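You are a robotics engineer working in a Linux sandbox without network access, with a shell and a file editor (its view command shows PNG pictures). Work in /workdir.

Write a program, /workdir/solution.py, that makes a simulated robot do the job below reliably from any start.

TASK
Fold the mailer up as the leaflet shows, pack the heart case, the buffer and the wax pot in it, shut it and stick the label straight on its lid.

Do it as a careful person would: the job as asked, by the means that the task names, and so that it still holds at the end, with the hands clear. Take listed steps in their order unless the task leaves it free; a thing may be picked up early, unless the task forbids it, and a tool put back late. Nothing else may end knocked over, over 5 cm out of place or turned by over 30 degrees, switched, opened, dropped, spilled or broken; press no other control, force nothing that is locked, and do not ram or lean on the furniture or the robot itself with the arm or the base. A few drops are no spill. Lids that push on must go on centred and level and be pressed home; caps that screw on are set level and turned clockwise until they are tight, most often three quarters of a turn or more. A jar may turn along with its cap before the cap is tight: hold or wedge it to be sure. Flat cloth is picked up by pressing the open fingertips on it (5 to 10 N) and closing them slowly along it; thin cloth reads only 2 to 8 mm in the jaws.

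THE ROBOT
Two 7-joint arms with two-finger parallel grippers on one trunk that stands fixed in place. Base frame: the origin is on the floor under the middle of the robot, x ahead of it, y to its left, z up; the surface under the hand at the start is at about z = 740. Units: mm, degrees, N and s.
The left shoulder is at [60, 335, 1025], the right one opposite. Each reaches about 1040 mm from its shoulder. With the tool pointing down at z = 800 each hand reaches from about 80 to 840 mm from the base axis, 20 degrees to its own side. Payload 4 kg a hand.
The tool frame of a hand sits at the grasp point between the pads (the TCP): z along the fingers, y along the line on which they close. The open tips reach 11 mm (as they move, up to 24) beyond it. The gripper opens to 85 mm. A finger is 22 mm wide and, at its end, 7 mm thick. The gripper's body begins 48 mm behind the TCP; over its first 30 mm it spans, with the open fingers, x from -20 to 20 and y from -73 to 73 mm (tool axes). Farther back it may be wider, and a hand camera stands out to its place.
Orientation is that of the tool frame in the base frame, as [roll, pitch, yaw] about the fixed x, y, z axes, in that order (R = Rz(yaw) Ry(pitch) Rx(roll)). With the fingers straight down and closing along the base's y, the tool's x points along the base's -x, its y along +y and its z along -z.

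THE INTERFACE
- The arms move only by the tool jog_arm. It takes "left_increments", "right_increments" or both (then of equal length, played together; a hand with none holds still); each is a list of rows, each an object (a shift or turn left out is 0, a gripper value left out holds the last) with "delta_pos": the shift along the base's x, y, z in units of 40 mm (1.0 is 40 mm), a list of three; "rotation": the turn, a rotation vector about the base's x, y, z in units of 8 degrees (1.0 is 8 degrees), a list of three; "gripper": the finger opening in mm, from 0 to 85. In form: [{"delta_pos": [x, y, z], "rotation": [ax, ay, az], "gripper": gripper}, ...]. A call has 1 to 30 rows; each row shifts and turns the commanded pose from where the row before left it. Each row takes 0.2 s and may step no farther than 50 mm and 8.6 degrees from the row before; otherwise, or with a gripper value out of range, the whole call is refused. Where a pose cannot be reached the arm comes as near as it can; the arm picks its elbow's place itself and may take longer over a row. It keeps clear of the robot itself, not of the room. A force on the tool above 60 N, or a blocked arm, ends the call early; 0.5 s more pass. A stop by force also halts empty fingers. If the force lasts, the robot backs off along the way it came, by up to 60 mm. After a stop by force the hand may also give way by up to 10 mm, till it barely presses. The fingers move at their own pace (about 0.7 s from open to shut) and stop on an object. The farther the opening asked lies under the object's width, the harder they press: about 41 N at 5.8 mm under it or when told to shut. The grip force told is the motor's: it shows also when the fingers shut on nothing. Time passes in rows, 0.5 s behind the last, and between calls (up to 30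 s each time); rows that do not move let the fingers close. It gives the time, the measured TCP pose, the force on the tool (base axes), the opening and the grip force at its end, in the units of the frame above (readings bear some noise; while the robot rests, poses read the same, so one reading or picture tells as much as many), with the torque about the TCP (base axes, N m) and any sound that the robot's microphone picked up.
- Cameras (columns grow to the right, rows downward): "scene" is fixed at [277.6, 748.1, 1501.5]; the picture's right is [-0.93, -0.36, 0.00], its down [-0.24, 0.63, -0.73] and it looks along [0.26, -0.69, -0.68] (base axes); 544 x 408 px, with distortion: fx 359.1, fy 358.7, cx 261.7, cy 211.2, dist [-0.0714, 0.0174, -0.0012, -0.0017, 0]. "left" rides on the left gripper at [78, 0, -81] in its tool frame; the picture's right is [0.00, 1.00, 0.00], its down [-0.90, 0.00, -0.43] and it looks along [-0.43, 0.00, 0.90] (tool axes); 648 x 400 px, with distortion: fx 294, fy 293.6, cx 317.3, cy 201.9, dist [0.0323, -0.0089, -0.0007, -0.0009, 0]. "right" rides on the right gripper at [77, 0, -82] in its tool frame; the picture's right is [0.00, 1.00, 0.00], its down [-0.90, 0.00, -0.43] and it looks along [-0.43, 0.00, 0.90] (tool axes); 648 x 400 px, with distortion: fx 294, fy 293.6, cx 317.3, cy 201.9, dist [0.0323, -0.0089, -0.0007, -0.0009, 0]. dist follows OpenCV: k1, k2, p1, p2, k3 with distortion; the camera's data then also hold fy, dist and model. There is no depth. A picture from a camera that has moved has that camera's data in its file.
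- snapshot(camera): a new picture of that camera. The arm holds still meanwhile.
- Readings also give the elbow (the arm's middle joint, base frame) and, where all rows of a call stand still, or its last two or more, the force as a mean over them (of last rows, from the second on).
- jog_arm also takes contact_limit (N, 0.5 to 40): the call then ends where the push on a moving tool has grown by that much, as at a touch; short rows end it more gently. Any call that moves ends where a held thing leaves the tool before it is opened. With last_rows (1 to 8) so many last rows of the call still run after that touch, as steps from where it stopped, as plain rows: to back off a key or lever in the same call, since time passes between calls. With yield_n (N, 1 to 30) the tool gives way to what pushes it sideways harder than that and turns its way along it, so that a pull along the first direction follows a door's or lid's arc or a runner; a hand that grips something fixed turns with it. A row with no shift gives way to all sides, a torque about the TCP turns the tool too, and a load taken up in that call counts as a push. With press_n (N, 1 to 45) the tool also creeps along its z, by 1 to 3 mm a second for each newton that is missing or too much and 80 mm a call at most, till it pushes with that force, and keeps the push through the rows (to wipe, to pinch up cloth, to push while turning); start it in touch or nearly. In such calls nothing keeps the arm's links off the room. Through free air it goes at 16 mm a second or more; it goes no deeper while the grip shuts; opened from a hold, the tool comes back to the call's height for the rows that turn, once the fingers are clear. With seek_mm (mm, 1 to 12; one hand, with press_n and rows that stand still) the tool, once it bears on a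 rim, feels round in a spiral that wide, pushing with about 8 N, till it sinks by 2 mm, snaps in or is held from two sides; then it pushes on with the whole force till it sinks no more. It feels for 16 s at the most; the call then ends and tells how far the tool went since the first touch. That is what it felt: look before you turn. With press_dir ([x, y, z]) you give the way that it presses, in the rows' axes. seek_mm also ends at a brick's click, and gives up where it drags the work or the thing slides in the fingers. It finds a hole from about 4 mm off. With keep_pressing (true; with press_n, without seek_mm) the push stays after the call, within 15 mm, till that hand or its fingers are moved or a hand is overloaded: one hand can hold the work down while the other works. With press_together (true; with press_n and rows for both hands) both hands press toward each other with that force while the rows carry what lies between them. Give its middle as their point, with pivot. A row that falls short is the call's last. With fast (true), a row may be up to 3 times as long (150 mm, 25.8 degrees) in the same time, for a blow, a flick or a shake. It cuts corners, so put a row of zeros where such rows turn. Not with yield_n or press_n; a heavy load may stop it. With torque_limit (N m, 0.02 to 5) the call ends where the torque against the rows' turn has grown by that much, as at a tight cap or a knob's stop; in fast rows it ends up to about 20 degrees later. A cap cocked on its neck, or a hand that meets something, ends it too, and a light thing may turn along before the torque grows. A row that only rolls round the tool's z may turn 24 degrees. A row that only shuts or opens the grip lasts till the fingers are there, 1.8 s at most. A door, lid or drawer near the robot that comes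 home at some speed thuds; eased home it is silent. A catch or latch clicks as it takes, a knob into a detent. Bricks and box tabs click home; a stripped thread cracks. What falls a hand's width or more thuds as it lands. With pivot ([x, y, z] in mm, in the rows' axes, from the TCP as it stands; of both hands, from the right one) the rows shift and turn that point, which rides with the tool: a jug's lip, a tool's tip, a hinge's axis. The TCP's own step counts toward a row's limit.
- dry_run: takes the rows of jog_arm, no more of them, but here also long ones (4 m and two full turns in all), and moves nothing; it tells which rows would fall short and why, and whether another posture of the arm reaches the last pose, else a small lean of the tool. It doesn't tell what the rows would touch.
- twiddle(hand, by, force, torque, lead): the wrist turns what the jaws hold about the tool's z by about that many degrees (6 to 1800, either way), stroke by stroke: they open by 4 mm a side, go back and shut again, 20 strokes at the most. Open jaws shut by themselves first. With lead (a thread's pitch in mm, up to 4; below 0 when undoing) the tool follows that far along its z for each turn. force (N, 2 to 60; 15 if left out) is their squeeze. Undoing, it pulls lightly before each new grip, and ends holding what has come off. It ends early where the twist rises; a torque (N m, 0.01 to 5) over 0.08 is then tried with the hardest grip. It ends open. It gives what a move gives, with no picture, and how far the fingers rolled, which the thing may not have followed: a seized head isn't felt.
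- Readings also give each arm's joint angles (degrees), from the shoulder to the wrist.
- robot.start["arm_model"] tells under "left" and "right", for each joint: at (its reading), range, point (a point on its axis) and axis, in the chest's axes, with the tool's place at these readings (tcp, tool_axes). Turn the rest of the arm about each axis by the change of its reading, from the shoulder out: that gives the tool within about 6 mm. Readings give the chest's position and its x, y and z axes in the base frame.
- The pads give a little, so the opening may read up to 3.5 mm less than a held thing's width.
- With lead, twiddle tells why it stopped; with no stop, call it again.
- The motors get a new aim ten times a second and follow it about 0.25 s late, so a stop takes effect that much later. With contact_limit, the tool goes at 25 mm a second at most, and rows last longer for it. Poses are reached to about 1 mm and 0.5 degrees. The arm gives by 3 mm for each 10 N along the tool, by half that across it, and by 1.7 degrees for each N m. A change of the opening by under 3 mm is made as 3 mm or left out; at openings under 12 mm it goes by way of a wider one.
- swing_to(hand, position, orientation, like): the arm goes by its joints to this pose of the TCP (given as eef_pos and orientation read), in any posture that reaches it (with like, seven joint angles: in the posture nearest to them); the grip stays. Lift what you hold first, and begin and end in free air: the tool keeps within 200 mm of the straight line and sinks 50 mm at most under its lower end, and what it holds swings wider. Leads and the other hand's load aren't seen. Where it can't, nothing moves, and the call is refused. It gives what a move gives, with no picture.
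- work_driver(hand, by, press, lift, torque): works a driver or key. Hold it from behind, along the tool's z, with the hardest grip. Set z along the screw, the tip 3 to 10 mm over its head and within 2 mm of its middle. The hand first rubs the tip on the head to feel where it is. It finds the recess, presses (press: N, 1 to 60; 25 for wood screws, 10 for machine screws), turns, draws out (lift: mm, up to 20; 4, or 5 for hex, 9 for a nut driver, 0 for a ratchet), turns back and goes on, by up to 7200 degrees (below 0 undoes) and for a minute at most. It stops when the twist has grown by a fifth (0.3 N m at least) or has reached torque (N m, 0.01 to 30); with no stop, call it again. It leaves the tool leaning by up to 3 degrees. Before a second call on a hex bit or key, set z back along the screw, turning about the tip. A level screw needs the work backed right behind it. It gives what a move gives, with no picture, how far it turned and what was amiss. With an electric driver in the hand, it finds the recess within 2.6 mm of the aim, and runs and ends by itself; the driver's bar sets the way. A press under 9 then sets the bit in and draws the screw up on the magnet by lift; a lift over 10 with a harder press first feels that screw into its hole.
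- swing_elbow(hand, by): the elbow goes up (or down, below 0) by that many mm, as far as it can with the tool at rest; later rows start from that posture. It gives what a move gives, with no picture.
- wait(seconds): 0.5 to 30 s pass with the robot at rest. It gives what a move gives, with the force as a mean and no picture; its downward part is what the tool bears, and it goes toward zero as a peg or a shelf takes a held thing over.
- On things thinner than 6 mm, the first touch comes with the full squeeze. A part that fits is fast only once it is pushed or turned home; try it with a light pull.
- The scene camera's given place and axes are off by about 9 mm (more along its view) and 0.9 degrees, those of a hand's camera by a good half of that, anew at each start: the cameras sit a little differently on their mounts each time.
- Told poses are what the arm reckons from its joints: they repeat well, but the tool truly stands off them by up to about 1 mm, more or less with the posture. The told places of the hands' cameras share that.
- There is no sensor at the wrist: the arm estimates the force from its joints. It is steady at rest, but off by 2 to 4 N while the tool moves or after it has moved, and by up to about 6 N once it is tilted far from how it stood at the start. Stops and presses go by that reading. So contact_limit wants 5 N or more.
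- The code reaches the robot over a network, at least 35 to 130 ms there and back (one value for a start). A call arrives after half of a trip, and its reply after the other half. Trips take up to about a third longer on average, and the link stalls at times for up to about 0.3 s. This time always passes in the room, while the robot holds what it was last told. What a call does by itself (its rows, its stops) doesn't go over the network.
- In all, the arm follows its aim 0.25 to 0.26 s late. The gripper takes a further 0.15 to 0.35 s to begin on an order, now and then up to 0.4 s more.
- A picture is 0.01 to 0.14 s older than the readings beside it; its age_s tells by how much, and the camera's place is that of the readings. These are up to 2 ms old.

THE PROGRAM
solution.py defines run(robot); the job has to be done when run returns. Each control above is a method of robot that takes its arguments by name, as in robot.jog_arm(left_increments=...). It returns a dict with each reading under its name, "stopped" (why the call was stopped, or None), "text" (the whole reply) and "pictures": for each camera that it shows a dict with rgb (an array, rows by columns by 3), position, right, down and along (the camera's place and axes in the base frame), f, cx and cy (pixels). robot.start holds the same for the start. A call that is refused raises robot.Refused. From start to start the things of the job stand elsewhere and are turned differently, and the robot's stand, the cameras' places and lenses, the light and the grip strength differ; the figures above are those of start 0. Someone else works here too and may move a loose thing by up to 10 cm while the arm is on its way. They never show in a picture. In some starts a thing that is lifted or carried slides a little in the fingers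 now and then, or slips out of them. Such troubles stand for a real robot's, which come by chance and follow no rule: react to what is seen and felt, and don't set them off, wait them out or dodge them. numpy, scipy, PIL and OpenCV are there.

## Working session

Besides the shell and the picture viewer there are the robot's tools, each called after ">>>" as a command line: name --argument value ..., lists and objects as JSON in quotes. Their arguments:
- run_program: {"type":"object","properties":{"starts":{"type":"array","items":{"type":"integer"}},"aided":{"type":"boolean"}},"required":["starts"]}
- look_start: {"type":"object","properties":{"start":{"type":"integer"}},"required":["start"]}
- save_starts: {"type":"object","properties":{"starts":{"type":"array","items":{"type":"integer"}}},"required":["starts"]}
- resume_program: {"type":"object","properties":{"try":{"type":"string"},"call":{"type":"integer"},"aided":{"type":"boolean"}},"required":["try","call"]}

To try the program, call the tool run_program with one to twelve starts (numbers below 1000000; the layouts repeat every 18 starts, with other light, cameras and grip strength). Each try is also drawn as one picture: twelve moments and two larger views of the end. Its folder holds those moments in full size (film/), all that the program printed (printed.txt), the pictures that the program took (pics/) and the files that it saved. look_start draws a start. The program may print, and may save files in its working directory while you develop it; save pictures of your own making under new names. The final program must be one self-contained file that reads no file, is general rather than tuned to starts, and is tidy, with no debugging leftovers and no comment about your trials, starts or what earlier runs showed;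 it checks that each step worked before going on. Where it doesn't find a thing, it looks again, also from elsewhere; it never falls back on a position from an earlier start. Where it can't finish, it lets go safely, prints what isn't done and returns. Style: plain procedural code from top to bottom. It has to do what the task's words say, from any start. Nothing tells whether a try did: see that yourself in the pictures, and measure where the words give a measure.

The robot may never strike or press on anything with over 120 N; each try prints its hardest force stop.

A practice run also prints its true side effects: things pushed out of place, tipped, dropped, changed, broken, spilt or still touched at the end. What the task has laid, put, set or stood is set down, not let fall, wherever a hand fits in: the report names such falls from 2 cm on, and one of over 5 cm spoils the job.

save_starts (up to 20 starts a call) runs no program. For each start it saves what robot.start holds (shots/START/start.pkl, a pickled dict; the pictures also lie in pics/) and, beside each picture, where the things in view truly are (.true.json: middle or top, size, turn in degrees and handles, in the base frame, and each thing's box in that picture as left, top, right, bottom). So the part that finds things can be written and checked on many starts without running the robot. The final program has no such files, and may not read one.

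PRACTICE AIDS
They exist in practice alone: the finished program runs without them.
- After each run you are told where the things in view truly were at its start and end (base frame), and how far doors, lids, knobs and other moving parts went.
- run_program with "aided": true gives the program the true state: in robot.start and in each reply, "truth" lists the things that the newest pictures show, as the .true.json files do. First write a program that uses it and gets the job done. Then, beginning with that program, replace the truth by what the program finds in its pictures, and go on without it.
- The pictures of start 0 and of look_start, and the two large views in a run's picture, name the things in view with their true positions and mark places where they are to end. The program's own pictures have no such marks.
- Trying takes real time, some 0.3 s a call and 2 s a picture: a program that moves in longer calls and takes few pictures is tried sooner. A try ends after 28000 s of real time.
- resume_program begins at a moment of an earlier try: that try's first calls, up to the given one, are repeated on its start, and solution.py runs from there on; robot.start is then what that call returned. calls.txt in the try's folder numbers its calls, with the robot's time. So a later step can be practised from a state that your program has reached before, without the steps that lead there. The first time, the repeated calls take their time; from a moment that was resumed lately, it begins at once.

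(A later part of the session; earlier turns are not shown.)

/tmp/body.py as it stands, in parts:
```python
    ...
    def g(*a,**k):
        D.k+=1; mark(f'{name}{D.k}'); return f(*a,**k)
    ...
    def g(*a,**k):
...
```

>>> run_program --starts '[20,26,30,41,49,53,47,58]' --aided true

```text
start 20: the program ran to its end; ended at 444 s after 239 calls; force stops 0; side effects: none; picture: runs/078_start20/film.png
truly, at the start (base frame, mm): mailer middle [528.0, -87.0, 742.0], turned -125.0 degrees; heart case middle [661.0, 343.0, 748.0], turned -104.0 degrees; mailer inside top [532.0, -89.0, 743.0], turned -125.0 degrees; buffer middle [494.0, 338.0, 748.0], turned 61.0 degrees; wax pot middle [576.0, 239.0, 748.0], turned -113.0 degrees; label middle [596.0, -393.0, 815.0], turned -104.0 degrees; mailer right back ear middle [537.0, -241.0, 742.0], turned to -0.0 degrees (shut 90.0, open 0.0); mailer right outer wall middle [451.0, -199.0, 742.0], turned to -0.0 degrees (shut 90.0, open 0.0); mailer right wall top middle [427.0, -232.0, 741.0], turned to 0.0 degrees (shut 90.0, open 0.0); mailer right inner wall middle [405.0, -266.0, 741.0], turned to 0.0 degrees (shut 90.0, open 0.0); mailer left front ear middle [519.0, 67.0, 741.0], turned to 0.0 degrees (shut 90.0, open 0.0); mailer back wall middle [608.0, -142.0, 742.0], turned to 0.0 degrees (shut 90.0, open 0.0); mailer right lid wing middle [620.0, -291.0, 741.0], turned to -0.0 degrees (shut 90.0, open 0.0); mailer right front ear middle [381.0, -133.0, 742.0], turned to -0.0 degrees (shut 90.0, open 0.0); label feeder middle [632.0, -402.0, 777.0], turned -104.0 degrees; mailer left inner wall middle [652.0, 91.0, 742.0], turned to 0.0 degrees (shut 90.0, open 0.0)
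truly, at the end (base frame, mm): mailer middle [479.0, 20.0, 741.0], turned -94.0 degrees; label middle [479.0, 1.0, 816.0], turned -92.0 degrees; mailer right wall top middle [473.0, -74.0, 817.0], turned to 80.6 degrees (shut 90.0, open 0.0); mailer lid middle [480.0, 20.0, 814.0], turned to 91.5 degrees (shut 90.0, open 0.0); mailer left wall top middle [486.0, 115.0, 816.0], turned to 90.5 degrees (shut 90.0, open 0.0); mailer right lid wing middle [476.0, -62.0, 787.0], turned to 99.8 degrees (shut 90.0, open 0.0); mailer right inner wall middle [473.0, -71.0, 781.0], turned to 98.8 degrees (shut 90.0, open 0.0); mailer left lid wing middle [487.0, 103.0, 786.0], turned to 97.8 degrees (shut 90.0, open 0.0); mailer right front ear middle [440.0, -72.0, 778.0], turned to 89.5 degrees (shut 90.0, open 0.0); mailer left outer wall middle [486.0, 119.0, 779.0], turned to 89.6 degrees (shut 90.0, open 0.0); mailer front wall middle [420.0, 25.0, 779.0], turned to 89.4 degrees (shut 90.0, open 0.0); mailer right outer wall middle [472.0, -78.0, 779.0], turned to 89.7 degrees (shut 90.0, open 0.0); mailer tuck flap middle [423.0, 24.0, 778.0], turned to 88.2 degrees (shut 90.0, open 0.0); mailer left inner wall middle [486.0, 112.0, 779.0], turned to 88.9 degrees (shut 90.0, open 0.0); mailer back wall middle [538.0, 16.0, 779.0], turned to 90.8 degrees (shut 90.0, open 0.0)
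truly, parts that move: mailer right back ear turns from 90 (shut) to 0 (open) degrees: -0 at the start, -0.6 to 160.1 on the way, 89.5 at the end; mailer right outer wall turns from 90 (shut) to 0 (open) degrees: -0 at the start, -0 to 90.4 on the way, 89.7 at the end; mailer right wall top turns from 90 (shut) to 0 (open) degrees: 0 at the start, -0.2 to 81.6 on the way, 80.6 at the end; mailer right inner wall turns from 90 (shut) to 0 (open) degrees: 0 at the start, 0 to 121 on the way, 98.8 at the end; mailer left front ear turns from 90 (shut) to 0 (open) degrees: 0 at the start, -29.1 to 155.6 on the way, 89.5 at the end; mailer back wall turns from 90 (shut) to 0 (open) degrees: 0 at the start, 0 to 91 on the way, 90.8 at the end; mailer right lid wing turns from 90 (shut) to 0 (open) degrees: -0 at the start, -0.6 to 172 on the way, 99.8 at the end; mailer right front ear turns from 90 (shut) to 0 (open) degrees: -0 at the start, -29.1 to 151.3 on the way, 89.5 at the end
The mailer is folded, packed, shut and labelled.

start 26: the program ran to its end; ended at 418 s after 217 calls; force stops 0; side effects: none; picture: runs/078_start26/film.png
truly, at the start (base frame, mm): mailer middle [560.0, -95.0, 741.0], turned -80.0 degrees; heart case middle [574.0, 363.0, 748.0], turned 50.0 degrees; mailer inside top [564.0, -95.0, 743.0], turned -80.0 degrees; buffer middle [732.0, 261.0, 748.0], turned -151.0 degrees; wax pot middle [448.0, 279.0, 748.0], turned -90.0 degrees; label middle [744.0, -374.0, 815.0], turned -116.0 degrees; mailer right front ear middle [488.0, -231.0, 741.0], turned to -0.0 degrees (shut 90.0, open 0.0); mailer left inner wall middle [523.0, 119.0, 741.0], turned to 0.0 degrees (shut 90.0, open 0.0); mailer right outer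 wall middle [584.0, -229.0, 741.0], turned to -0.0 degrees (shut 90.0, open 0.0); mailer front wall middle [466.0, -112.0, 741.0], turned to -0.0 degrees (shut 90.0, open 0.0); mailer right wall top middle [591.0, -269.0, 741.0], turned to 0.0 degrees (shut 90.0, open 0.0); mailer left wall top middle [530.0, 79.0, 741.0], turned to 0.0 degrees (shut 90.0, open 0.0); mailer right inner wall middle [598.0, -309.0, 741.0], turned to 0.0 degrees (shut 90.0, open 0.0); mailer left outer wall middle [537.0, 39.0, 741.0], turned to -0.0 degrees (shut 90.0, open 0.0); mailer right back ear middle [675.0, -198.0, 741.0], turned to 0.0 degrees (shut 90.0, open 0.0); mailer left front ear middle [446.0, 8.0, 741.0], turned to -0.0 degrees (shut 90.0, open 0.0)
truly, at the end (base frame, mm): label middle [512.0, -27.0, 816.0], turned -85.0 degrees; mailer lid middle [510.0, -8.0, 814.0], turned to 91.5 degrees (shut 90.0, open 0.0); mailer left wall top middle [502.0, 87.0, 816.0], turned to 91.5 degrees (shut 90.0, open 0.0); mailer right wall top middle [517.0, -103.0, 816.0], turned to 90.5 degrees (shut 90.0, open 0.0); mailer right lid wing middle [518.0, -90.0, 787.0], turned to 99.8 degrees (shut 90.0, open 0.0); mailer front wall middle [450.0, -13.0, 779.0], turned to 89.4 degrees (shut 90.0, open 0.0); mailer tuck flap middle [453.0, -13.0, 778.0], turned to 88.2 degrees (shut 90.0, open 0.0); mailer left lid wing middle [505.0, 74.0, 787.0], turned to 99.9 degrees (shut 90.0, open 0.0); mailer left outer wall middle [502.0, 90.0, 779.0], turned to 89.6 degrees (shut 90.0, open 0.0); mailer right front ear middle [484.0, -106.0, 778.0], turned to 89.5 degrees (shut 90.0, open 0.0); mailer right inner wall middle [517.0, -99.0, 779.0], turned to 88.9 degrees (shut 90.0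, open 0.0); mailer left inner wall middle [502.0, 83.0, 779.0], turned to 87.9 degrees (shut 90.0, open 0.0); mailer right outer wall middle [517.0, -106.0, 779.0], turned to 89.6 degrees (shut 90.0, open 0.0); mailer back wall middle [568.0, -4.0, 779.0], turned to 90.8 degrees (shut 90.0, open 0.0)
truly, parts that move: mailer right front ear turns from 90 (shut) to 0 (open) degrees: -0 at the start, -38.3 to 153.8 on the way, 89.5 at the end; mailer left inner wall turns from 90 (shut) to 0 (open) degrees: 0 at the start, 0 to 105.2 on the way, 87.9 at the end; mailer right outer wall turns from 90 (shut) to 0 (open) degrees: -0 at the start, -0 to 90.4 on the way, 89.6 at the end; mailer front wall turns from 90 (shut) to 0 (open) degrees: -0 at the start, -0 to 149.7 on the way, 89.4 at the end; mailer right wall top turns from 90 (shut) to 0 (open) degrees: 0 at the start, -0.2 to 92.8 on the way, 90.5 at the end; mailer left wall top turns from 90 (shut) to 0 (open) degrees: 0 at the start, 0 to 98.3 on the way, 91.5 at the end; mailer right inner wall turns from 90 (shut) to 0 (open) degrees: 0 at the start, 0 to 110.6 on the way, 88.9 at the end; mailer left outer wall turns from 90 (shut) to 0 (open) degrees: -0 at the start, -0 to 90.3 on the way, 89.6 at the end
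The mailer is folded, packed, shut and labelled.

start 30: the program ran to its end; ended at 441 s after 239 calls; force stops 0; side effects: none; picture: runs/078_start30/film.png
truly, at the start (base frame, mm): mailer middle [462.0, 100.0, 741.0], turned -115.0 degrees; heart case middle [489.0, 560.0, 748.0], turned 96.0 degrees; mailer inside top [466.0, 98.0, 743.0], turned -115.0 degrees; buffer middle [626.0, 394.0, 748.0], turned -102.0 degrees; wax pot middle [709.0, 295.0, 748.0], turned -2.0 degrees; label middle [567.0, -284.0, 815.0], turned -74.0 degrees; mailer right wall top middle [387.0, -60.0, 741.0], turned to 0.0 degrees (shut 90.0, open 0.0); mailer right inner wall middle [370.0, -97.0, 741.0], turned to 0.0 degrees (shut 90.0, open 0.0); mailer right outer wall middle [405.0, -23.0, 741.0], turned to -0.0 degrees (shut 90.0, open 0.0); mailer right front ear middle [325.0, 30.0, 741.0], turned to -0.0 degrees (shut 90.0, open 0.0); mailer right back ear middle [497.0, -50.0, 741.0], turned to 0.0 degrees (shut 90.0, open 0.0); mailer front wall middle [375.0, 141.0, 741.0], turned to -0.0 degrees (shut 90.0, open 0.0); mailer back wall middle [550.0, 59.0, 741.0], turned to -0.0 degrees (shut 90.0, open 0.0); mailer right lid wing middle [587.0, -85.0, 741.0], turned to 0.0 degrees (shut 90.0, open 0.0); mailer left inner wall middle [554.0, 297.0, 741.0], turned to 0.0 degrees (shut 90.0, open 0.0); mailer left front ear middle [427.0, 250.0, 741.0], turned to -0.0 degrees (shut 90.0, open 0.0)
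truly, at the end (base frame, mm): mailer middle [432.0, 110.0, 741.0], turned -90.0 degrees; label middle [434.0, 90.0, 816.0], turned -90.0 degrees; mailer right wall top middle [433.0, 15.0, 816.0], turned to 93.4 degrees (shut 90.0, open 0.0); mailer left wall top middle [431.0, 205.0, 816.0], turned to 93.0 degrees (shut 90.0, open 0.0); mailer lid middle [432.0, 110.0, 814.0], turned to 91.5 degrees (shut 90.0, open 0.0); mailer right lid wing middle [434.0, 28.0, 787.0], turned to 99.8 degrees (shut 90.0, open 0.0); mailer right inner wall middle [433.0, 18.0, 779.0], turned to 86.0 degrees (shut 90.0, open 0.0); mailer right front ear middle [400.0, 14.0, 778.0], turned to 89.5 degrees (shut 90.0, open 0.0); mailer left lid wing middle [433.0, 192.0, 787.0], turned to 99.7 degrees (shut 90.0, open 0.0); mailer right outer wall middle [433.0, 11.0, 779.0], turned to 89.7 degrees (shut 90.0, open 0.0); mailer left outer wall middle [431.0, 208.0, 779.0], turned to 89.7 degrees (shut 90.0, open 0.0); mailer front wall middle [372.0, 109.0, 779.0], turned to 89.4 degrees (shut 90.0, open 0.0); mailer tuck flap middle [376.0, 109.0, 778.0], turned to 88.2 degrees (shut 90.0, open 0.0); mailer left inner wall middle [431.0, 201.0, 779.0], turned to 86.5 degrees (shut 90.0, open 0.0); mailer back wall middle [490.0, 110.0, 779.0], turned to 90.8 degrees (shut 90.0, open 0.0); label feeder middle [603.0, -273.0, 777.0], turned -74.0 degrees
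truly, parts that move: mailer right wall top turns from 90 (shut) to 0 (open) degrees: 0 at the start, -0.1 to 94.2 on the way, 93.4 at the end; mailer right inner wall turns from 90 (shut) to 0 (open) degrees: 0 at the start, 0 to 111.1 on the way, 86 at the end; mailer right outer wall turns from 90 (shut) to 0 (open) degrees: -0 at the start, -0 to 90.4 on the way, 89.7 at the end; mailer right front ear turns from 90 (shut) to 0 (open) degrees: -0 at the start, -38.8 to 154.8 on the way, 89.5 at the end; mailer right back ear turns from 90 (shut) to 0 (open) degrees: 0 at the start, -1 to 156.4 on the way, 89.5 at the end; mailer front wall turns from 90 (shut) to 0 (open) degrees: -0 at the start, -0 to 149.9 on the way, 89.4 at the end; mailer back wall turns from 90 (shut) to 0 (open) degrees: -0 at the start, -0.2 to 91 on the way, 90.8 at the end; mailer right lid wing turns from 90 (shut) to 0 (open) degrees: 0 at the start, 0 to 172 on the way, 99.8 at the end
The mailer is folded, packed, shut and labelled.

start 41: the program ran to its end; ended at 437 s after 228 calls; force stops 0; side effects: none; picture: runs/078_start41/film.png
truly, at the start (base frame, mm): mailer middle [488.0, 28.0, 741.0], turned -68.0 degrees; heart case middle [530.0, 355.0, 748.0], turned -172.0 degrees; mailer inside top [492.0, 30.0, 743.0], turned -68.0 degrees; buffer middle [654.0, 406.0, 748.0], turned -48.0 degrees; wax pot middle [362.0, 319.0, 748.0], turned -11.0 degrees; label middle [629.0, -342.0, 815.0], turned -52.0 degrees; mailer front wall middle [398.0, -7.0, 741.0], turned to -0.0 degrees (shut 90.0, open 0.0); mailer right front ear middle [444.0, -120.0, 741.0], turned to -0.0 degrees (shut 90.0, open 0.0); mailer right outer wall middle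 [538.0, -98.0, 741.0], turned to -0.0 degrees (shut 90.0, open 0.0); mailer right wall top middle [553.0, -136.0, 741.0], turned to 0.0 degrees (shut 90.0, open 0.0); mailer left lid wing middle [623.0, 206.0, 741.0], turned to 0.0 degrees (shut 90.0, open 0.0); mailer back wall middle [578.0, 64.0, 741.0], turned to -0.0 degrees (shut 90.0, open 0.0); mailer left back ear middle [532.0, 176.0, 741.0], turned to 0.0 degrees (shut 90.0, open 0.0); mailer right back ear middle [621.0, -50.0, 741.0], turned to 0.0 degrees (shut 90.0, open 0.0); mailer right inner wall middle [568.0, -174.0, 741.0], turned to 0.0 degrees (shut 90.0, open 0.0); mailer left front ear middle [355.0, 106.0, 741.0], turned to -0.0 degrees (shut 90.0, open 0.0)
truly, at the end (base frame, mm): mailer middle [438.0, 32.0, 741.0], turned -88.0 degrees; label middle [440.0, 11.0, 816.0], turned -89.0 degrees; mailer lid middle [439.0, 32.0, 814.0], turned to 91.4 degrees (shut 90.0, open 0.0); mailer left wall top middle [435.0, 127.0, 816.0], turned to 90.9 degrees (shut 90.0, open 0.0); mailer right wall top middle [441.0, -63.0, 816.0], turned to 94.1 degrees (shut 90.0, open 0.0); mailer right lid wing middle [442.0, -50.0, 787.0], turned to 99.7 degrees (shut 90.0, open 0.0); mailer left lid wing middle [438.0, 115.0, 787.0], turned to 99.6 degrees (shut 90.0, open 0.0); mailer left outer wall middle [435.0, 131.0, 779.0], turned to 89.6 degrees (shut 90.0, open 0.0); mailer right inner wall middle [441.0, -59.0, 779.0], turned to 85.4 degrees (shut 90.0, open 0.0); mailer left inner wall middle [435.0, 124.0, 779.0], turned to 88.6 degrees (shut 90.0, open 0.0); mailer right front ear middle [408.0, -64.0, 778.0], turned to 89.5 degrees (shut 90.0, open 0.0); mailer front wall middle [379.0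, 31.0, 779.0], turned to 89.4 degrees (shut 90.0, open 0.0); mailer tuck flap middle [382.0, 31.0, 778.0], turned to 88.2 degrees (shut 90.0, open 0.0); mailer right outer wall middle [441.0, -66.0, 779.0], turned to 89.7 degrees (shut 90.0, open 0.0); mailer left front ear middle [403.0, 126.0, 778.0], turned to 89.5 degrees (shut 90.0, open 0.0); mailer back wall middle [497.0, 34.0, 779.0], turned to 90.9 degrees (shut 90.0, open 0.0)
truly, parts that move: mailer front wall turns from 90 (shut) to 0 (open) degrees: -0 at the start, -0 to 151.5 on the way, 89.4 at the end; mailer right front ear turns from 90 (shut) to 0 (open) degrees: -0 at the start, -45.5 to 151.2 on the way, 89.5 at the end; mailer right outer wall turns from 90 (shut) to 0 (open) degrees: -0 at the start, -0.2 to 90.4 on the way, 89.7 at the end; mailer right wall top turns from 90 (shut) to 0 (open) degrees: 0 at the start, -0.1 to 94.3 on the way, 94.1 at the end; mailer left lid wing turns from 90 (shut) to 0 (open) degrees: 0 at the start, -1.5 to 172 on the way, 99.6 at the end; mailer back wall turns from 90 (shut) to 0 (open) degrees: -0 at the start, -0 to 91 on the way, 90.9 at the end; mailer left back ear turns from 90 (shut) to 0 (open) degrees: 0 at the start, -0.1 to 161.3 on the way, 89.5 at the end; mailer right back ear turns from 90 (shut) to 0 (open) degrees: 0 at the start, -1.2 to 160.2 on the way, 89.5 at the end
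The mailer is folded, packed, shut and labelled.

start 49: the program ran to its end; ended at 428 s after 227 calls; force stops 0; side effects: none; picture: runs/078_start49/film.png
truly, at the start (base frame, mm): mailer middle [501.0, 104.0, 741.0], turned -103.0 degrees; heart case middle [423.0, 348.0, 748.0], turned 77.0 degrees; mailer inside top [504.0, 103.0, 743.0], turned -103.0 degrees; buffer middle [671.0, 303.0, 748.0], turned 166.0 degrees; wax pot middle [589.0, 429.0, 748.0], turned -111.0 degrees; label middle [558.0, -302.0, 815.0], turned -62.0 degrees; mailer left inner wall middle [548.0, 316.0, 741.0], turned to 0.0 degrees (shut 90.0, open 0.0); mailer left wall top middle [539.0, 276.0, 741.0], turned to 0.0 degrees (shut 90.0, open 0.0); mailer right front ear middle [381.0, 6.0, 741.0], turned to -0.0 degrees (shut 90.0, open 0.0); mailer left outer wall middle [530.0, 236.0, 741.0], turned to -0.0 degrees (shut 90.0, open 0.0); mailer right outer wall middle [471.0, -29.0, 741.0], turned to -0.0 degrees (shut 90.0, open 0.0); mailer right wall top middle [462.0, -69.0, 741.0], turned to 0.0 degrees (shut 90.0, open 0.0); mailer right inner wall middle [453.0, -108.0, 741.0], turned to 0.0 degrees (shut 90.0, open 0.0); mailer left front ear middle [434.0, 243.0, 741.0], turned to -0.0 degrees (shut 90.0, open 0.0); mailer left back ear middle [620.0, 201.0, 741.0], turned to 0.0 degrees (shut 90.0, open 0.0); mailer front wall middle [407.0, 125.0, 741.0], turned to -0.0 degrees (shut 90.0, open 0.0)
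truly, at the end (base frame, mm): mailer middle [454.0, 112.0, 741.0], turned -94.0 degrees; label middle [453.0, 91.0, 816.0], turned -93.0 degrees; mailer right wall top middle [448.0, 17.0, 817.0], turned to 88.4 degrees (shut 90.0, open 0.0); mailer left wall top middle [460.0, 207.0, 816.0], turned to 92.5 degrees (shut 90.0, open 0.0); mailer lid middle [455.0, 112.0, 814.0], turned to 91.5 degrees (shut 90.0, open 0.0); mailer right lid wing middle [451.0, 30.0, 787.0], turned to 99.6 degrees (shut 90.0, open 0.0); mailer right inner wall middle [448.0, 21.0, 780.0], turned to 91.1 degrees (shut 90.0, open 0.0); mailer right front ear middle [415.0, 19.0, 778.0], turned to 89.5 degrees (shut 90.0, open 0.0); mailer right outer wall middle [448.0, 14.0, 779.0], turned to 89.6 degrees (shut 90.0, open 0.0); mailer left lid wing middle [462.0, 194.0, 787.0], turned to 99.7 degrees (shut 90.0, open 0.0); mailer left outer wall middle [461.0, 210.0, 779.0], turned to 89.6 degrees (shut 90.0, open 0.0); mailer front wall middle [395.0, 116.0, 779.0], turned to 89.4 degrees (shut 90.0, open 0.0); mailer left inner wall middle [460.0, 203.0, 779.0], turned to 87.0 degrees (shut 90.0, open 0.0); mailer tuck flap middle [398.0, 116.0, 778.0], turned to 88.2 degrees (shut 90.0, open 0.0); mailer back wall middle [512.0, 108.0, 779.0], turned to 90.8 degrees (shut 90.0, open 0.0); label feeder middle [591.0, -284.0, 777.0], turned -61.0 degrees
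truly, parts that move: mailer left inner wall turns from 90 (shut) to 0 (open) degrees: 0 at the start, 0 to 110.4 on the way, 87 at the end; mailer left wall top turns from 90 (shut) to 0 (open) degrees: 0 at the start, 0 to 99.3 on the way, 92.5 at the end; mailer right front ear turns from 90 (shut) to 0 (open) degrees: -0 at the start, -31.1 to 153.9 on the way, 89.5 at the end; mailer left outer wall turns from 90 (shut) to 0 (open) degrees: -0 at the start, -0 to 90.3 on the way, 89.6 at the end; mailer right outer wall turns from 90 (shut) to 0 (open) degrees: -0 at the start, -0 to 90.4 on the way, 89.6 at the end; mailer right wall top turns from 90 (shut) to 0 (open) degrees: 0 at the start, 0 to 90.2 on the way, 88.4 at the end; mailer right inner wall turns from 90 (shut) to 0 (open) degrees: 0 at the start, 0 to 111.8 on the way, 91.1 at the end; mailer left front ear turns from 90 (shut) to 0 (open) degrees: -0 at the start, -31.1 to 156.1 on the way, 89.5 at the end
The mailer is folded, packed, shut and labelled.

start 53: the program ran to its end; ended at 452 s after 227 calls; force stops 0; side effects: none; picture: runs/078_start53/film.png
truly, at the start (base frame, mm): mailer middle [481.0, 146.0, 741.0], turned -110.0 degrees; heart case middle [584.0, 468.0, 748.0], turned 149.0 degrees; mailer inside top [485.0, 144.0, 743.0], turned -110.0 degrees; buffer middle [710.0, 369.0, 748.0], turned 37.0 degrees; wax pot middle [467.0, 424.0, 748.0], turned -141.0 degrees; label middle [668.0, -149.0, 815.0], turned -114.0 degrees; mailer right wall top middle [422.0, -21.0, 741.0], turned to 0.0 degrees (shut 90.0, open 0.0); mailer right inner wall middle [408.0, -59.0, 741.0], turned to 0.0 degrees (shut 90.0, open 0.0); mailer right outer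 wall middle [436.0, 17.0, 741.0], turned to -0.0 degrees (shut 90.0, open 0.0); mailer right front ear middle [351.0, 63.0, 741.0], turned to -0.0 degrees (shut 90.0, open 0.0); mailer right back ear middle [530.0, -1.0, 741.0], turned to 0.0 degrees (shut 90.0, open 0.0); mailer front wall middle [390.0, 178.0, 741.0], turned to -0.0 degrees (shut 90.0, open 0.0); brass upright middle [695.0, 770.0, 847.0], turned -90.0 degrees; mailer back wall middle [572.0, 113.0, 741.0], turned to -0.0 degrees (shut 90.0, open 0.0); brass hook middle [677.0, 715.0, 774.0], turned -90.0 degrees; mailer right lid wing middle [623.0, -27.0, 741.0], turned to 0.0 degrees (shut 90.0, open 0.0)
truly, at the end (base frame, mm): mailer middle [444.0, 150.0, 741.0], turned -86.0 degrees; label middle [446.0, 130.0, 816.0], turned -86.0 degrees; mailer right wall top middle [451.0, 55.0, 817.0], turned to 85.1 degrees (shut 90.0, open 0.0); mailer left wall top middle [438.0, 245.0, 816.0], turned to 92.8 degrees (shut 90.0, open 0.0); mailer lid middle [445.0, 150.0, 814.0], turned to 91.5 degrees (shut 90.0, open 0.0); mailer right lid wing middle [452.0, 68.0, 787.0], turned to 99.7 degrees (shut 90.0, open 0.0); mailer right front ear middle [418.0, 53.0, 778.0], turned to 89.5 degrees (shut 90.0, open 0.0); mailer right inner wall middle [450.0, 59.0, 780.0], turned to 94.3 degrees (shut 90.0, open 0.0); mailer right outer wall middle [451.0, 51.0, 779.0], turned to 89.7 degrees (shut 90.0, open 0.0); mailer left lid wing middle [440.0, 232.0, 787.0], turned to 99.8 degrees (shut 90.0, open 0.0); mailer front wall middle [385.0, 146.0, 779.0], turned to 89.4 degrees (shut 90.0, open 0.0); mailer tuck flap middle [388.0, 146.0, 778.0], turned to 88.2 degrees (shut 90.0, open 0.0); mailer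 left outer wall middle [437.0, 248.0, 779.0], turned to 89.6 degrees (shut 90.0, open 0.0); mailer left inner wall middle [438.0, 241.0, 779.0], turned to 86.6 degrees (shut 90.0, open 0.0); mailer back wall middle [502.0, 154.0, 779.0], turned to 90.8 degrees (shut 90.0, open 0.0); label feeder middle [702.0, -165.0, 777.0], turned -114.0 degrees
truly, parts that move: mailer right wall top turns from 90 (shut) to 0 (open) degrees: 0 at the start, 0 to 87.8 on the way, 85.1 at the end; mailer right inner wall turns from 90 (shut) to 0 (open) degrees: 0 at the start, 0 to 115.8 on the way, 94.3 at the end; mailer right outer wall turns from 90 (shut) to 0 (open) degrees: -0 at the start, -0.1 to 90.4 on the way, 89.7 at the end; mailer right front ear turns from 90 (shut) to 0 (open) degrees: -0 at the start, -32.6 to 146.9 on the way, 89.5 at the end; mailer right back ear turns from 90 (shut) to 0 (open) degrees: 0 at the start, -0.9 to 162.7 on the way, 89.5 at the end; mailer front wall turns from 90 (shut) to 0 (open) degrees: -0 at the start, -0 to 148.4 on the way, 89.4 at the end; mailer back wall turns from 90 (shut) to 0 (open) degrees: -0 at the start, -0 to 91 on the way, 90.8 at the end; mailer right lid wing turns from 90 (shut) to 0 (open) degrees: 0 at the start, 0 to 172 on the way, 99.7 at the end
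The mailer is folded, packed, shut and labelled.

start 47: the program ran to its end; ended at 436 s after 232 calls; force stops 0; side effects: none; picture: runs/078_start47/film.png
truly, at the start (base frame, mm): mailer middle [575.0, 139.0, 741.0], turned -86.0 degrees; heart case middle [710.0, 449.0, 748.0], turned -174.0 degrees; mailer inside top [579.0, 140.0, 743.0], turned -86.0 degrees; buffer middle [457.0, 309.0, 748.0], turned -162.0 degrees; wax pot middle [548.0, 467.0, 748.0], turned 55.0 degrees; label middle [782.0, -228.0, 815.0], turned -116.0 degrees; mailer left front ear middle [471.0, 254.0, 741.0], turned to -0.0 degrees (shut 90.0, open 0.0); mailer left wall top middle [562.0, 316.0, 741.0], turned to 0.0 degrees (shut 90.0, open 0.0); mailer left inner wall middle [559.0, 356.0, 741.0], turned to 0.0 degrees (shut 90.0, open 0.0); mailer left outer wall middle [565.0, 275.0, 741.0], turned to -0.0 degrees (shut 90.0, open 0.0); mailer front wall middle [479.0, 132.0, 741.0], turned to -0.0 degrees (shut 90.0, open 0.0); mailer right front ear middle [489.0, 11.0, 741.0], turned to -0.0 degrees (shut 90.0, open 0.0); mailer left back ear middle [661.0, 267.0, 741.0], turned to 0.0 degrees (shut 90.0, open 0.0); mailer right wall top middle [588.0, -37.0, 741.0], turned to 0.0 degrees (shut 90.0, open 0.0); mailer right outer wall middle [585.0, 4.0, 741.0], turned to -0.0 degrees (shut 90.0, open 0.0); mailer right inner wall middle [591.0, -77.0, 741.0], turned to 0.0 degrees (shut 90.0, open 0.0)
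truly, at the end (base frame, mm): mailer middle [526.0, 125.0, 741.0], turned -82.0 degrees; label middle [536.0, 107.0, 816.0], turned -80.0 degrees; mailer right wall top middle [539.0, 30.0, 817.0], turned to 86.7 degrees (shut 90.0, open 0.0); mailer left wall top middle [513.0, 219.0, 816.0], turned to 91.7 degrees (shut 90.0, open 0.0); mailer lid middle [526.0, 125.0, 814.0], turned to 91.5 degrees (shut 90.0, open 0.0); mailer right lid wing middle [539.0, 43.0, 787.0], turned to 99.7 degrees (shut 90.0, open 0.0); mailer right front ear middle [506.0, 26.0, 778.0], turned to 89.5 degrees (shut 90.0, open 0.0); mailer right inner wall middle [538.0, 34.0, 780.0], turned to 92.7 degrees (shut 90.0, open 0.0); mailer front wall middle [467.0, 117.0, 779.0], turned to 89.4 degrees (shut 90.0, open 0.0); mailer right outer wall middle [539.0, 27.0, 779.0], turned to 89.6 degrees (shut 90.0, open 0.0); mailer tuck flap middle [470.0, 117.0, 778.0], turned to 88.2 degrees (shut 90.0, open 0.0); mailer left lid wing middle [517.0, 206.0, 787.0], turned to 99.8 degrees (shut 90.0, open 0.0); mailer left outer wall middle [513.0, 222.0, 779.0], turned to 89.6 degrees (shut 90.0, open 0.0); mailer left inner wall middle [514.0, 215.0, 779.0], turned to 87.7 degrees (shut 90.0, open 0.0); mailer back wall middle [584.0, 132.0, 779.0], turned to 90.8 degrees (shut 90.0, open 0.0)
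truly, parts that move: mailer left front ear turns from 90 (shut) to 0 (open) degrees: -0 at the start, -38.3 to 158 on the way, 89.5 at the end; mailer left wall top turns from 90 (shut) to 0 (open) degrees: 0 at the start, 0 to 99.4 on the way, 91.7 at the end; mailer left inner wall turns from 90 (shut) to 0 (open) degrees: 0 at the start, 0 to 105.1 on the way, 87.7 at the end; mailer left outer wall turns from 90 (shut) to 0 (open) degrees: -0 at the start, -0 to 90.3 on the way, 89.6 at the end; mailer front wall turns from 90 (shut) to 0 (open) degrees: -0 at the start, -0 to 149.7 on the way, 89.4 at the end; mailer right front ear turns from 90 (shut) to 0 (open) degrees: -0 at the start, -38.3 to 151.1 on the way, 89.5 at the end; mailer left back ear turns from 90 (shut) to 0 (open) degrees: 0 at the start, -0.7 to 155.2 on the way, 89.5 at the end; mailer right wall top turns from 90 (shut) to 0 (open) degrees: 0 at the start, -0.2 to 89 on the way, 86.7 at the end
The mailer is folded, packed, shut and labelled.

start 58: the program ran to its end; ended at 424 s after 225 calls; force stops 0; side effects: none; picture: runs/078_start58/film.png
truly, at the start (base frame, mm): mailer middle [432.0, 4.0, 741.0], turned -92.0 degrees; heart case middle [497.0, 365.0, 748.0], turned 126.0 degrees; mailer inside top [436.0, 4.0, 743.0], turned -92.0 degrees; buffer middle [780.0, 266.0, 748.0], turned 25.0 degrees; wax pot middle [618.0, 236.0, 748.0], turned 114.0 degrees; label middle [661.0, -322.0, 815.0], turned -90.0 degrees; mailer right back ear middle [522.0, -121.0, 741.0], turned to 0.0 degrees (shut 90.0, open 0.0); mailer right wall top middle [424.0, -173.0, 741.0], turned to 0.0 degrees (shut 90.0, open 0.0); mailer right inner wall middle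 [422.0, -213.0, 741.0], turned to 0.0 degrees (shut 90.0, open 0.0); mailer right outer wall middle [426.0, -132.0, 741.0], turned to -0.0 degrees (shut 90.0, open 0.0); mailer left inner wall middle [441.0, 221.0, 741.0], turned to 0.0 degrees (shut 90.0, open 0.0); mailer right lid wing middle [618.0, -119.0, 741.0], turned to 0.0 degrees (shut 90.0, open 0.0); mailer left wall top middle [439.0, 181.0, 741.0], turned to 0.0 degrees (shut 90.0, open 0.0); mailer left outer wall middle [438.0, 140.0, 741.0], turned to -0.0 degrees (shut 90.0, open 0.0); label feeder middle [698.0, -322.0, 777.0], turned -90.0 degrees; mailer back wall middle [528.0, 0.0, 741.0], turned to -0.0 degrees (shut 90.0, open 0.0)
truly, at the end (base frame, mm): mailer middle [426.0, 5.0, 741.0], turned -89.0 degrees; label middle [429.0, -13.0, 816.0], turned -88.0 degrees; mailer lid middle [426.0, 5.0, 814.0], turned to 91.5 degrees (shut 90.0, open 0.0); mailer left wall top middle [425.0, 101.0, 816.0], turned to 92.6 degrees (shut 90.0, open 0.0); mailer right wall top middle [427.0, -90.0, 816.0], turned to 93.4 degrees (shut 90.0, open 0.0); mailer right lid wing middle [429.0, -77.0, 787.0], turned to 99.8 degrees (shut 90.0, open 0.0); mailer left lid wing middle [427.0, 89.0, 786.0], turned to 96.6 degrees (shut 90.0, open 0.0); mailer left outer wall middle [425.0, 104.0, 779.0], turned to 89.6 degrees (shut 90.0, open 0.0); mailer front wall middle [366.0, 5.0, 779.0], turned to 89.4 degrees (shut 90.0, open 0.0); mailer tuck flap middle [369.0, 5.0, 778.0], turned to 88.2 degrees (shut 90.0, open 0.0); mailer right inner wall middle [427.0, -86.0, 779.0], turned to 86.0 degrees (shut 90.0, open 0.0); mailer left inner wall middle [425.0, 97.0, 779.0], turned to 86.9 degrees (shut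 90.0, open 0.0); mailer right front ear middle [394.0, -90.0, 778.0], turned to 89.5 degrees (shut 90.0, open 0.0); mailer right outer wall middle [427.0, -93.0, 779.0], turned to 89.7 degrees (shut 90.0, open 0.0); mailer left front ear middle [392.0, 100.0, 778.0], turned to 89.5 degrees (shut 90.0, open 0.0); mailer back wall middle [484.0, 6.0, 779.0], turned to 90.8 degrees (shut 90.0, open 0.0)
truly, parts that move: mailer right back ear turns from 90 (shut) to 0 (open) degrees: 0 at the start, -1.1 to 158.4 on the way, 89.5 at the end; mailer right wall top turns from 90 (shut) to 0 (open) degrees: 0 at the start, -0.1 to 94.1 on the way, 93.4 at the end; mailer right inner wall turns from 90 (shut) to 0 (open) degrees: 0 at the start, 0 to 111.1 on the way, 86 at the end; mailer right outer wall turns from 90 (shut) to 0 (open) degrees: -0 at the start, -0 to 90.4 on the way, 89.7 at the end; mailer left inner wall turns from 90 (shut) to 0 (open) degrees: 0 at the start, 0 to 111.4 on the way, 86.9 at the end; mailer right lid wing turns from 90 (shut) to 0 (open) degrees: 0 at the start, 0 to 172 on the way, 99.8 at the end; mailer left wall top turns from 90 (shut) to 0 (open) degrees: 0 at the start, 0 to 99.5 on the way, 92.6 at the end; mailer left outer wall turns from 90 (shut) to 0 (open) degrees: -0 at the start, -0 to 90.3 on the way, 89.6 at the end
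The mailer is folded, packed, shut and labelled.
```

```bash
cd /workdir; python dev/sm.py 078; cat > dev/lt.sh <<'E'
for r in "$@"; do echo == $r; grep -E -A2 "latch_side_wall|level_wall|double_side" runs/$r/log.txt | grep -v "^   J" | grep -E -B2 -A1 "latch_side_wall" | sed -E 's/ \|\[[^]]*\][^ ]* / /; s/_side_wall//; s/ ?(left|right) joints allow[^]]*\] ?\|?//g' | grep -v -x -e "--" -e "   !!" | cut -c1-150; done
E
bash dev/lt.sh 078_start20 078_start53;  for r in runs/078_*; do echo -n "$(basename $r) "; grep -E "^#.*(lay_label|peel_label)" $r/log.txt | grep " l\[" | python -c "
import sys,re,numpy as np
o=[]
for l in sys.stdin:
    m=re.search(r'R\[([^]]*)\] g([\d.]+)',l); n=re.search(r' l\[([^]]*)\](\S+)',l)
    if m and float(m[2])<1:
        d=np.array(eval(n[1]))-np.array(eval(m[1])); o.append(f'{np.linalg.norm(d):.1f}/g{m[2]}')
    last=n[0]
print('    ',*o,last)
"; done
```

```text
078_start20 calls 238 F 18 lay_label#221 gap 14 lay_label#220 {'raise_front_wall': 4, 'double_side_wall': 25, 'latch_side_wall': 12, 'draw_aside': 2, 'draw_off_wall': 6, 'packed': 3}
     double_side_wall#57:r1 (right): LEFT; tuck_in#198:r1 (left): LEFT
078_start26 calls 216 F 14 lay_label#199 gap 22 steady_box#138 {'raise_front_wall': 4, 'double_side_wall': 24, 'latch_side_wall': 8, 'draw_off_wall': 3, 'packed': 2}
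     
078_start30 calls 238 F 21 lay_label#221 gap 21 steady_box#159 {'raise_front_wall': 4, 'double_side_wall': 25, 'latch_side_wall': 8, 'pick_up': 15, 'carry': 14, 'stow': 8, 'draw_off_wall': 3, 'packed': 2}
     double_side_wall#48:r3 (right): LEFT; #110:nofind buffer; carry#114:r15 (left): LEFT; carry#124:r6 (left): LEFT; tuck_in#198:r1 (left): LEFT
078_start41 calls 227 F 15 lay_label#210 gap 22 steady_box#138 {'raise_front_wall': 4, 'double_side_wall': 24, 'latch_side_wall': 8, 'draw_off_wall': 6, 'packed': 3}
     tuck_in#187:r1 (left): LEFT
078_start47 calls 231 F 16 lay_label#214 gap 22 steady_box#152 {'raise_front_wall': 4, 'double_side_wall': 24, 'latch_side_wall': 8, 'draw_aside': 2, 'draw_off_wall': 3, 'go_to_lookout': 6, 'packed': 2}
     #11:nofind label; #13:nofind label; #15:nofind label; tuck_in#191:r1 (left): LEFT
078_start49 calls 226 F 24 lay_label#209 gap 20 steady_box#147 {'raise_front_wall': 4, 'double_side_wall': 25, 'latch_side_wall': 10, 'draw_aside': 2, 'draw_off_wall': 3, 'packed': 2}
     double_side_wall#84:r3 (left): LEFT; tuck_in#186:r1 (left): LEFT
078_start53 calls 226 F 20 lay_label#209 gap 22 steady_box#147 {'raise_front_wall': 4, 'double_side_wall': 25, 'latch_side_wall': 10, 'draw_aside': 2, 'draw_off_wall': 3, 'packed': 2}
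     double_side_wall#86:r1 (left): LEFT; tuck_in#186:r1 (left): LEFT
078_start58 calls 224 F 20 lay_label#207 gap 21 steady_box#145 {'raise_front_wall': 4, 'double_side_wall': 25, 'latch_side_wall': 8, 'draw_aside': 2, 'draw_off_wall': 3, 'packed': 2}
     double_side_wall#57:r1 (right): LEFT; tuck_in#184:r1 (left): LEFT
== 078_start20
#59 t112 double: R[-12.1,-95.1,33.8] g11.6 F[-1,-4,0] 
#60 t114 double: R[-12.2,-95.2,33.3] g9.3 F[-1,-1,1] rwt=59
#61 t116 latch: R[-9.5,-94.6,7.9] g9.3 F[-2,-6,26] riw=117 rwt=62
#62 t118 latch: R[-9.5,-92.7,6.7] g12.5 F[-4,-9,38] riw=109 rwt=69
#63 t119 latch: R[-9.6,-93.1,6.5] g11.9 F[-2,-8,45] 
#64 t120 latch: 
#65 t122 latch: R[-9.6,-93.0,6.4] g11.6 F[-7,-9,46] 
#66 t124 latch: riw=99 rwt=81
   !! heard: click, click
#67 t126 latch: R[-8.2,-92.9,6.8] g19.7 F[-1,0,0] fw=88
#68 t127 latch: R[-11.8,-94.8,40.0] g20.0 F[0,0,-1] 
MARK change_sides5 68
#91 t181 double: L[-12.4,94.7,35.8] g10.7 F[0,0,-1] R[-11.7,-94.8,40.0] g9.6 F[0,-2,1] liw=105 lwt=74
#92 t182 double: L[-12.4,95.6,35.3] g9.6 F[-1,-1,-1] liw=103 lwt=78
#93 t184 latch: L[-9.4,94.7,14.5] g9.3 F[-2,-1,16] liw=94 lwt=86
   !! heard: click, click
#94 t186 latch: L[-10.3,93.3,11.7] g11.9 F[-5,-1,27] liw=89 lwt=91
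#95 t188 latch: L[-11.0,94.1,12.5] g20.0 F[-1,-2,0] 
#96 t189 latch: L[-12.3,95.1,41.1] g20.0 F[-1,-1,-1] 
#97 t190 level_wall_tops: R[-11.4,-94.4,40.2] g20.3 F[-1,-1,0] rwt=78
== 078_start53
#58 t123 double: R[-11.7,-94.3,33.1] g10.3 F[2,-1,-2] riw=113 rwt=67
#59 t125 double: R[-11.8,-94.4,32.9] g9.2 F[3,1,-1] riw=116 rwt=64
#60 t127 latch: R[-8.8,-94.4,12.0] g9.2 F[-1,-6,28] riw=109 rwt=71
#61 t128 latch: R[-8.7,-92.7,5.5] g12.0 F[-2,-7,31] riw=100 rwt=80
   !! heard: click, click
#62 t129 latch: R[-9.0,-94.4,5.0] g9.2 F[0,-7,35] riw=97 rwt=83
#63 t130 latch: R[-8.4,-93.0,4.8] g12.0 F[2,-6,35] riw=92 rwt=88
#64 t133 latch: R[-8.7,-93.6,6.0] g20.4 F[1,-1,1] fw=88
#65 t134 latch: R[-12.5,-95.0,39.9] g20.4 F[2,-1,-2] 
MARK change_sides5 65
#89 t188 double: L[-11.9,94.0,35.5] g10.3 F[2,3,0] liw=110
#90 t189 double: L[-11.6,94.4,35.3] g9.2 F[1,0,-1] 
#91 t191 latch: L[-9.0,93.9,18.2] g9.6 F[-2,2,26] liw=98 lwt=82
   !! heard: click, click
#92 t192 latch: L[-10.4,93.1,11.3] g11.5 F[-3,2,33] liw=86 lwt=94
#93 t194 latch: L[-10.3,93.1,12.4] g19.6 F[0,2,1] 
#94 t196 latch: L[-12.6,94.3,40.4] g19.6 F[0,1,-1] 
#95 t197 level_wall_tops: R[-12.2,-94.6,40.3] g20.4 F[2,0,1] riw=94 rwt=86
078_start20      42.6/g0.3 41.3/g0.3 44.7/g0.3 45.1/g0.3 41.9/g0.3  l[2,-19,76]-89/2
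078_start26      42.0/g0.4 41.5/g0.4 44.0/g0.4 43.5/g0.4 42.1/g0.4  l[2,-20,76]-90/2
078_start30      47.9/g0.4 45.4/g0.4 47.5/g0.4 47.8/g0.4 45.1/g0.4  l[2,-19,77]-90/2
078_start41      43.8/g0.3 46.8/g0.3 44.1/g0.3 43.8/g0.3 41.9/g0.3  l[2,-21,76]-91/2
078_start47      41.1/g0.4 42.7/g0.4 42.8/g0.4 42.0/g0.4 41.8/g0.4  l[1,-18,76]-89/2
078_start49      47.6/g0.4 49.4/g0.4 47.1/g0.4 47.9/g0.4 45.5/g0.4  l[2,-22,76]-89/2
078_start53      43.8/g0.4 43.6/g0.4 43.6/g0.4 43.5/g0.4 42.2/g0.4  l[2,-20,77]-90/2
078_start58      43.6/g0.4 40.7/g0.4 45.8/g0.4 45.7/g0.4 42.2/g0.4  l[3,-20,76]-88/2
```

```bash
cd /workdir; cat > /tmp/s.py <<'E'
import re,glob
for d in sorted(glob.glob('/workdir/runs/07[4-8]_*')):
    st={}; out=[]; prev=''; 
    for l in open(d+'/log.txt'):
        m=re.match(r'#(\d+) t(\d+) (\w+):',l)
        if not m: continue
        who=m[3]
        if who!=prev and who=='latch_side_wall' and not any('|' in o for o in out): out.append(f"pre#{int(m[1])-1} fw{st.get('fw')} bw{st.get('bw')} rwt{st.get('rwt')} riw{st.get('riw')} |")
        for k,v in re.findall(r' (\w+)=(-?\d+)',l): st[k]=int(v)
        if who=='double_side_wall' and not any('|' in o for o in out): out.append(f"{st.get('fw')}/{st.get('rwt')}/{st.get('riw')}")
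        if who=='raise_back_wall' and prev!=who: out.append(f"[{st.get('fw')}]")
        prev=who
    o=[x for i,x in enumerate(out) if i==0 or x!=out[i-1]]
    print(d[-11:],*o)
E
python /tmp/s.py
```

```text
074_start24 [90] 81/1/None 81/3/3 81/9/8 81/7/6 81/57/27 81/78/40 81/74/88 81/72/97 81/68/105 81/68/111 81/64/111 81/64/114 81/61/119 pre#61 fw81 bw90 rwt61 riw119 |
074_start25 [90] 82/1/None 82/9/8 82/6/5 82/63/18 82/65/55 82/65/98 82/63/103 82/63/110 82/61/115 82/59/115 82/59/120 pre#69 fw82 bw90 rwt59 riw120 |
074_start27 [90] 81/1/None 81/1/2 81/9/8 81/6/5 81/54/29 81/76/43 81/73/89 81/70/96 81/70/102 81/70/106 81/69/110 81/69/112 pre#65 fw81 bw89 rwt69 riw112 |
074_start29 [90] 82/1/None 82/9/8 82/6/5 82/61/20 82/64/56 82/64/98 82/64/105 82/60/111 82/60/116 82/60/119 pre#67 fw82 bw90 rwt60 riw119 |
075_start24 [90] 81/2/None 81/2/2 81/9/8 81/6/6 81/55/28 81/78/40 81/74/88 81/74/99 81/71/102 81/68/110 81/65/114 81/63/117 pre#71 fw81 bw90 rwt63 riw117 |
076_start31 [90] 82/1/None 82/9/8 82/6/5 82/64/18 82/68/52 82/68/94 82/68/103 82/65/106 82/65/112 82/63/116 82/63/118 pre#59 fw82 bw90 rwt63 riw118 |
076_start32 [90] 81/1/None 81/1/2 81/9/9 81/6/5 81/56/29 81/78/40 81/73/87 81/71/97 81/71/101 81/69/107 81/69/111 81/66/114 pre#83 fw81 bw89 rwt66 riw114 |
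076_start33 [90] 83/1/None 83/9/8 83/6/5 83/72/12 83/82/36 83/82/83 83/78/91 83/73/99 83/69/110 pre#59 fw83 bw90 rwt69 riw110 |
076_start34 [90] 85/1/None 85/9/8 85/6/5 85/70/12 85/89/28 85/89/72 85/83/83 85/70/106 85/70/110 pre#59 fw85 bw89 rwt70 riw110 |
076_start35 [90] 84/1/None 84/9/9 84/6/5 84/72/12 84/83/33 84/83/77 84/83/83 84/69/109 84/69/110 pre#59 fw84 bw89 rwt69 riw110 |
076_start38 [90] 82/1/None 82/9/8 82/6/5 82/60/21 82/63/56 82/63/98 82/61/107 82/59/113 82/57/119 82/57/120 82/60/120 pre#60 fw82 bw90 rwt60 riw120 |
077_start19 [90] 83/1/None 83/9/8 83/6/5 83/72/12 83/79/38 83/82/79 83/74/94 83/70/103 83/70/110 83/69/111 pre#70 fw83 bw90 rwt69 riw111 |
077_start21 [90] 83/1/None 83/9/8 83/6/5 83/61/20 83/64/56 83/64/97 83/64/106 83/61/110 83/61/115 83/59/120 pre#90 fw83 bw90 rwt59 riw120 |
077_start22 [89] 85/1/None 85/1/2 85/9/8 85/6/5 85/71/13 85/91/27 85/94/67 85/84/82 85/73/99 85/69/106 85/76/104 pre#59 fw85 bw89 rwt76 riw104 |
077_start28 [90] 84/1/None 84/9/8 84/6/6 84/71/12 84/89/28 84/89/72 84/86/79 84/76/94 84/70/103 84/70/111 pre#67 fw84 bw90 rwt70 riw111 |
077_start32 [90] 81/1/None 81/1/2 81/9/9 81/6/5 81/50/35 81/72/46 81/69/91 81/66/100 81/66/106 81/66/110 81/62/117 pre#71 fw81 bw89 rwt62 riw117 |
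077_start36 [90] 82/1/None 82/9/8 82/6/5 82/66/15 82/68/51 82/68/94 82/68/102 82/66/107 82/62/114 82/62/118 pre#53 fw82 bw90 rwt62 riw118 |
078_start20 [90] 82/1/None 82/9/8 82/6/6 82/59/23 82/63/56 82/63/99 82/60/107 82/58/114 82/55/120 82/59/120 pre#60 fw82 bw89 rwt59 riw120 |
078_start26 [90] 83/1/None 83/1/2 83/9/9 83/6/5 83/71/13 83/85/34 83/87/75 83/84/82 83/69/99 83/71/103 83/68/111 83/72/108 pre#53 fw83 bw90 rwt72 riw108 |
078_start30 [90] 83/1/None 83/1/2 83/9/8 83/6/6 83/69/12 83/76/42 83/76/83 83/76/91 83/73/99 83/69/108 83/69/111 pre#54 fw83 bw89 rwt69 riw111 |
078_start41 [91] 85/1/None 85/8/8 85/6/5 85/71/13 85/90/26 85/91/70 85/84/83 85/75/96 85/69/110 85/72/108 pre#53 fw85 bw89 rwt72 riw108 |
078_start47 [90] 84/1/None 84/9/8 84/6/5 84/68/13 84/82/37 84/82/84 84/79/90 84/77/93 84/69/106 84/69/111 pre#67 fw84 bw89 rwt69 riw111 |
078_start49 [90] 82/1/None 82/9/8 82/6/5 82/61/21 82/64/58 82/77/85 82/75/92 82/75/98 82/69/106 82/69/110 pre#59 fw82 bw89 rwt69 riw110 |
078_start53 [90] 84/1/None 84/9/8 84/5/5 84/68/15 84/71/49 84/71/92 84/71/98 84/69/106 84/69/110 84/67/113 84/64/116 pre#59 fw84 bw90 rwt64 riw116 |
078_start58 [88] 83/1/None 83/1/2 83/9/8 83/7/6 83/72/12 83/83/34 83/83/75 83/83/83 83/71/101 83/69/109 83/69/111 pre#60 fw83 bw89 rwt69 riw111 |
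```

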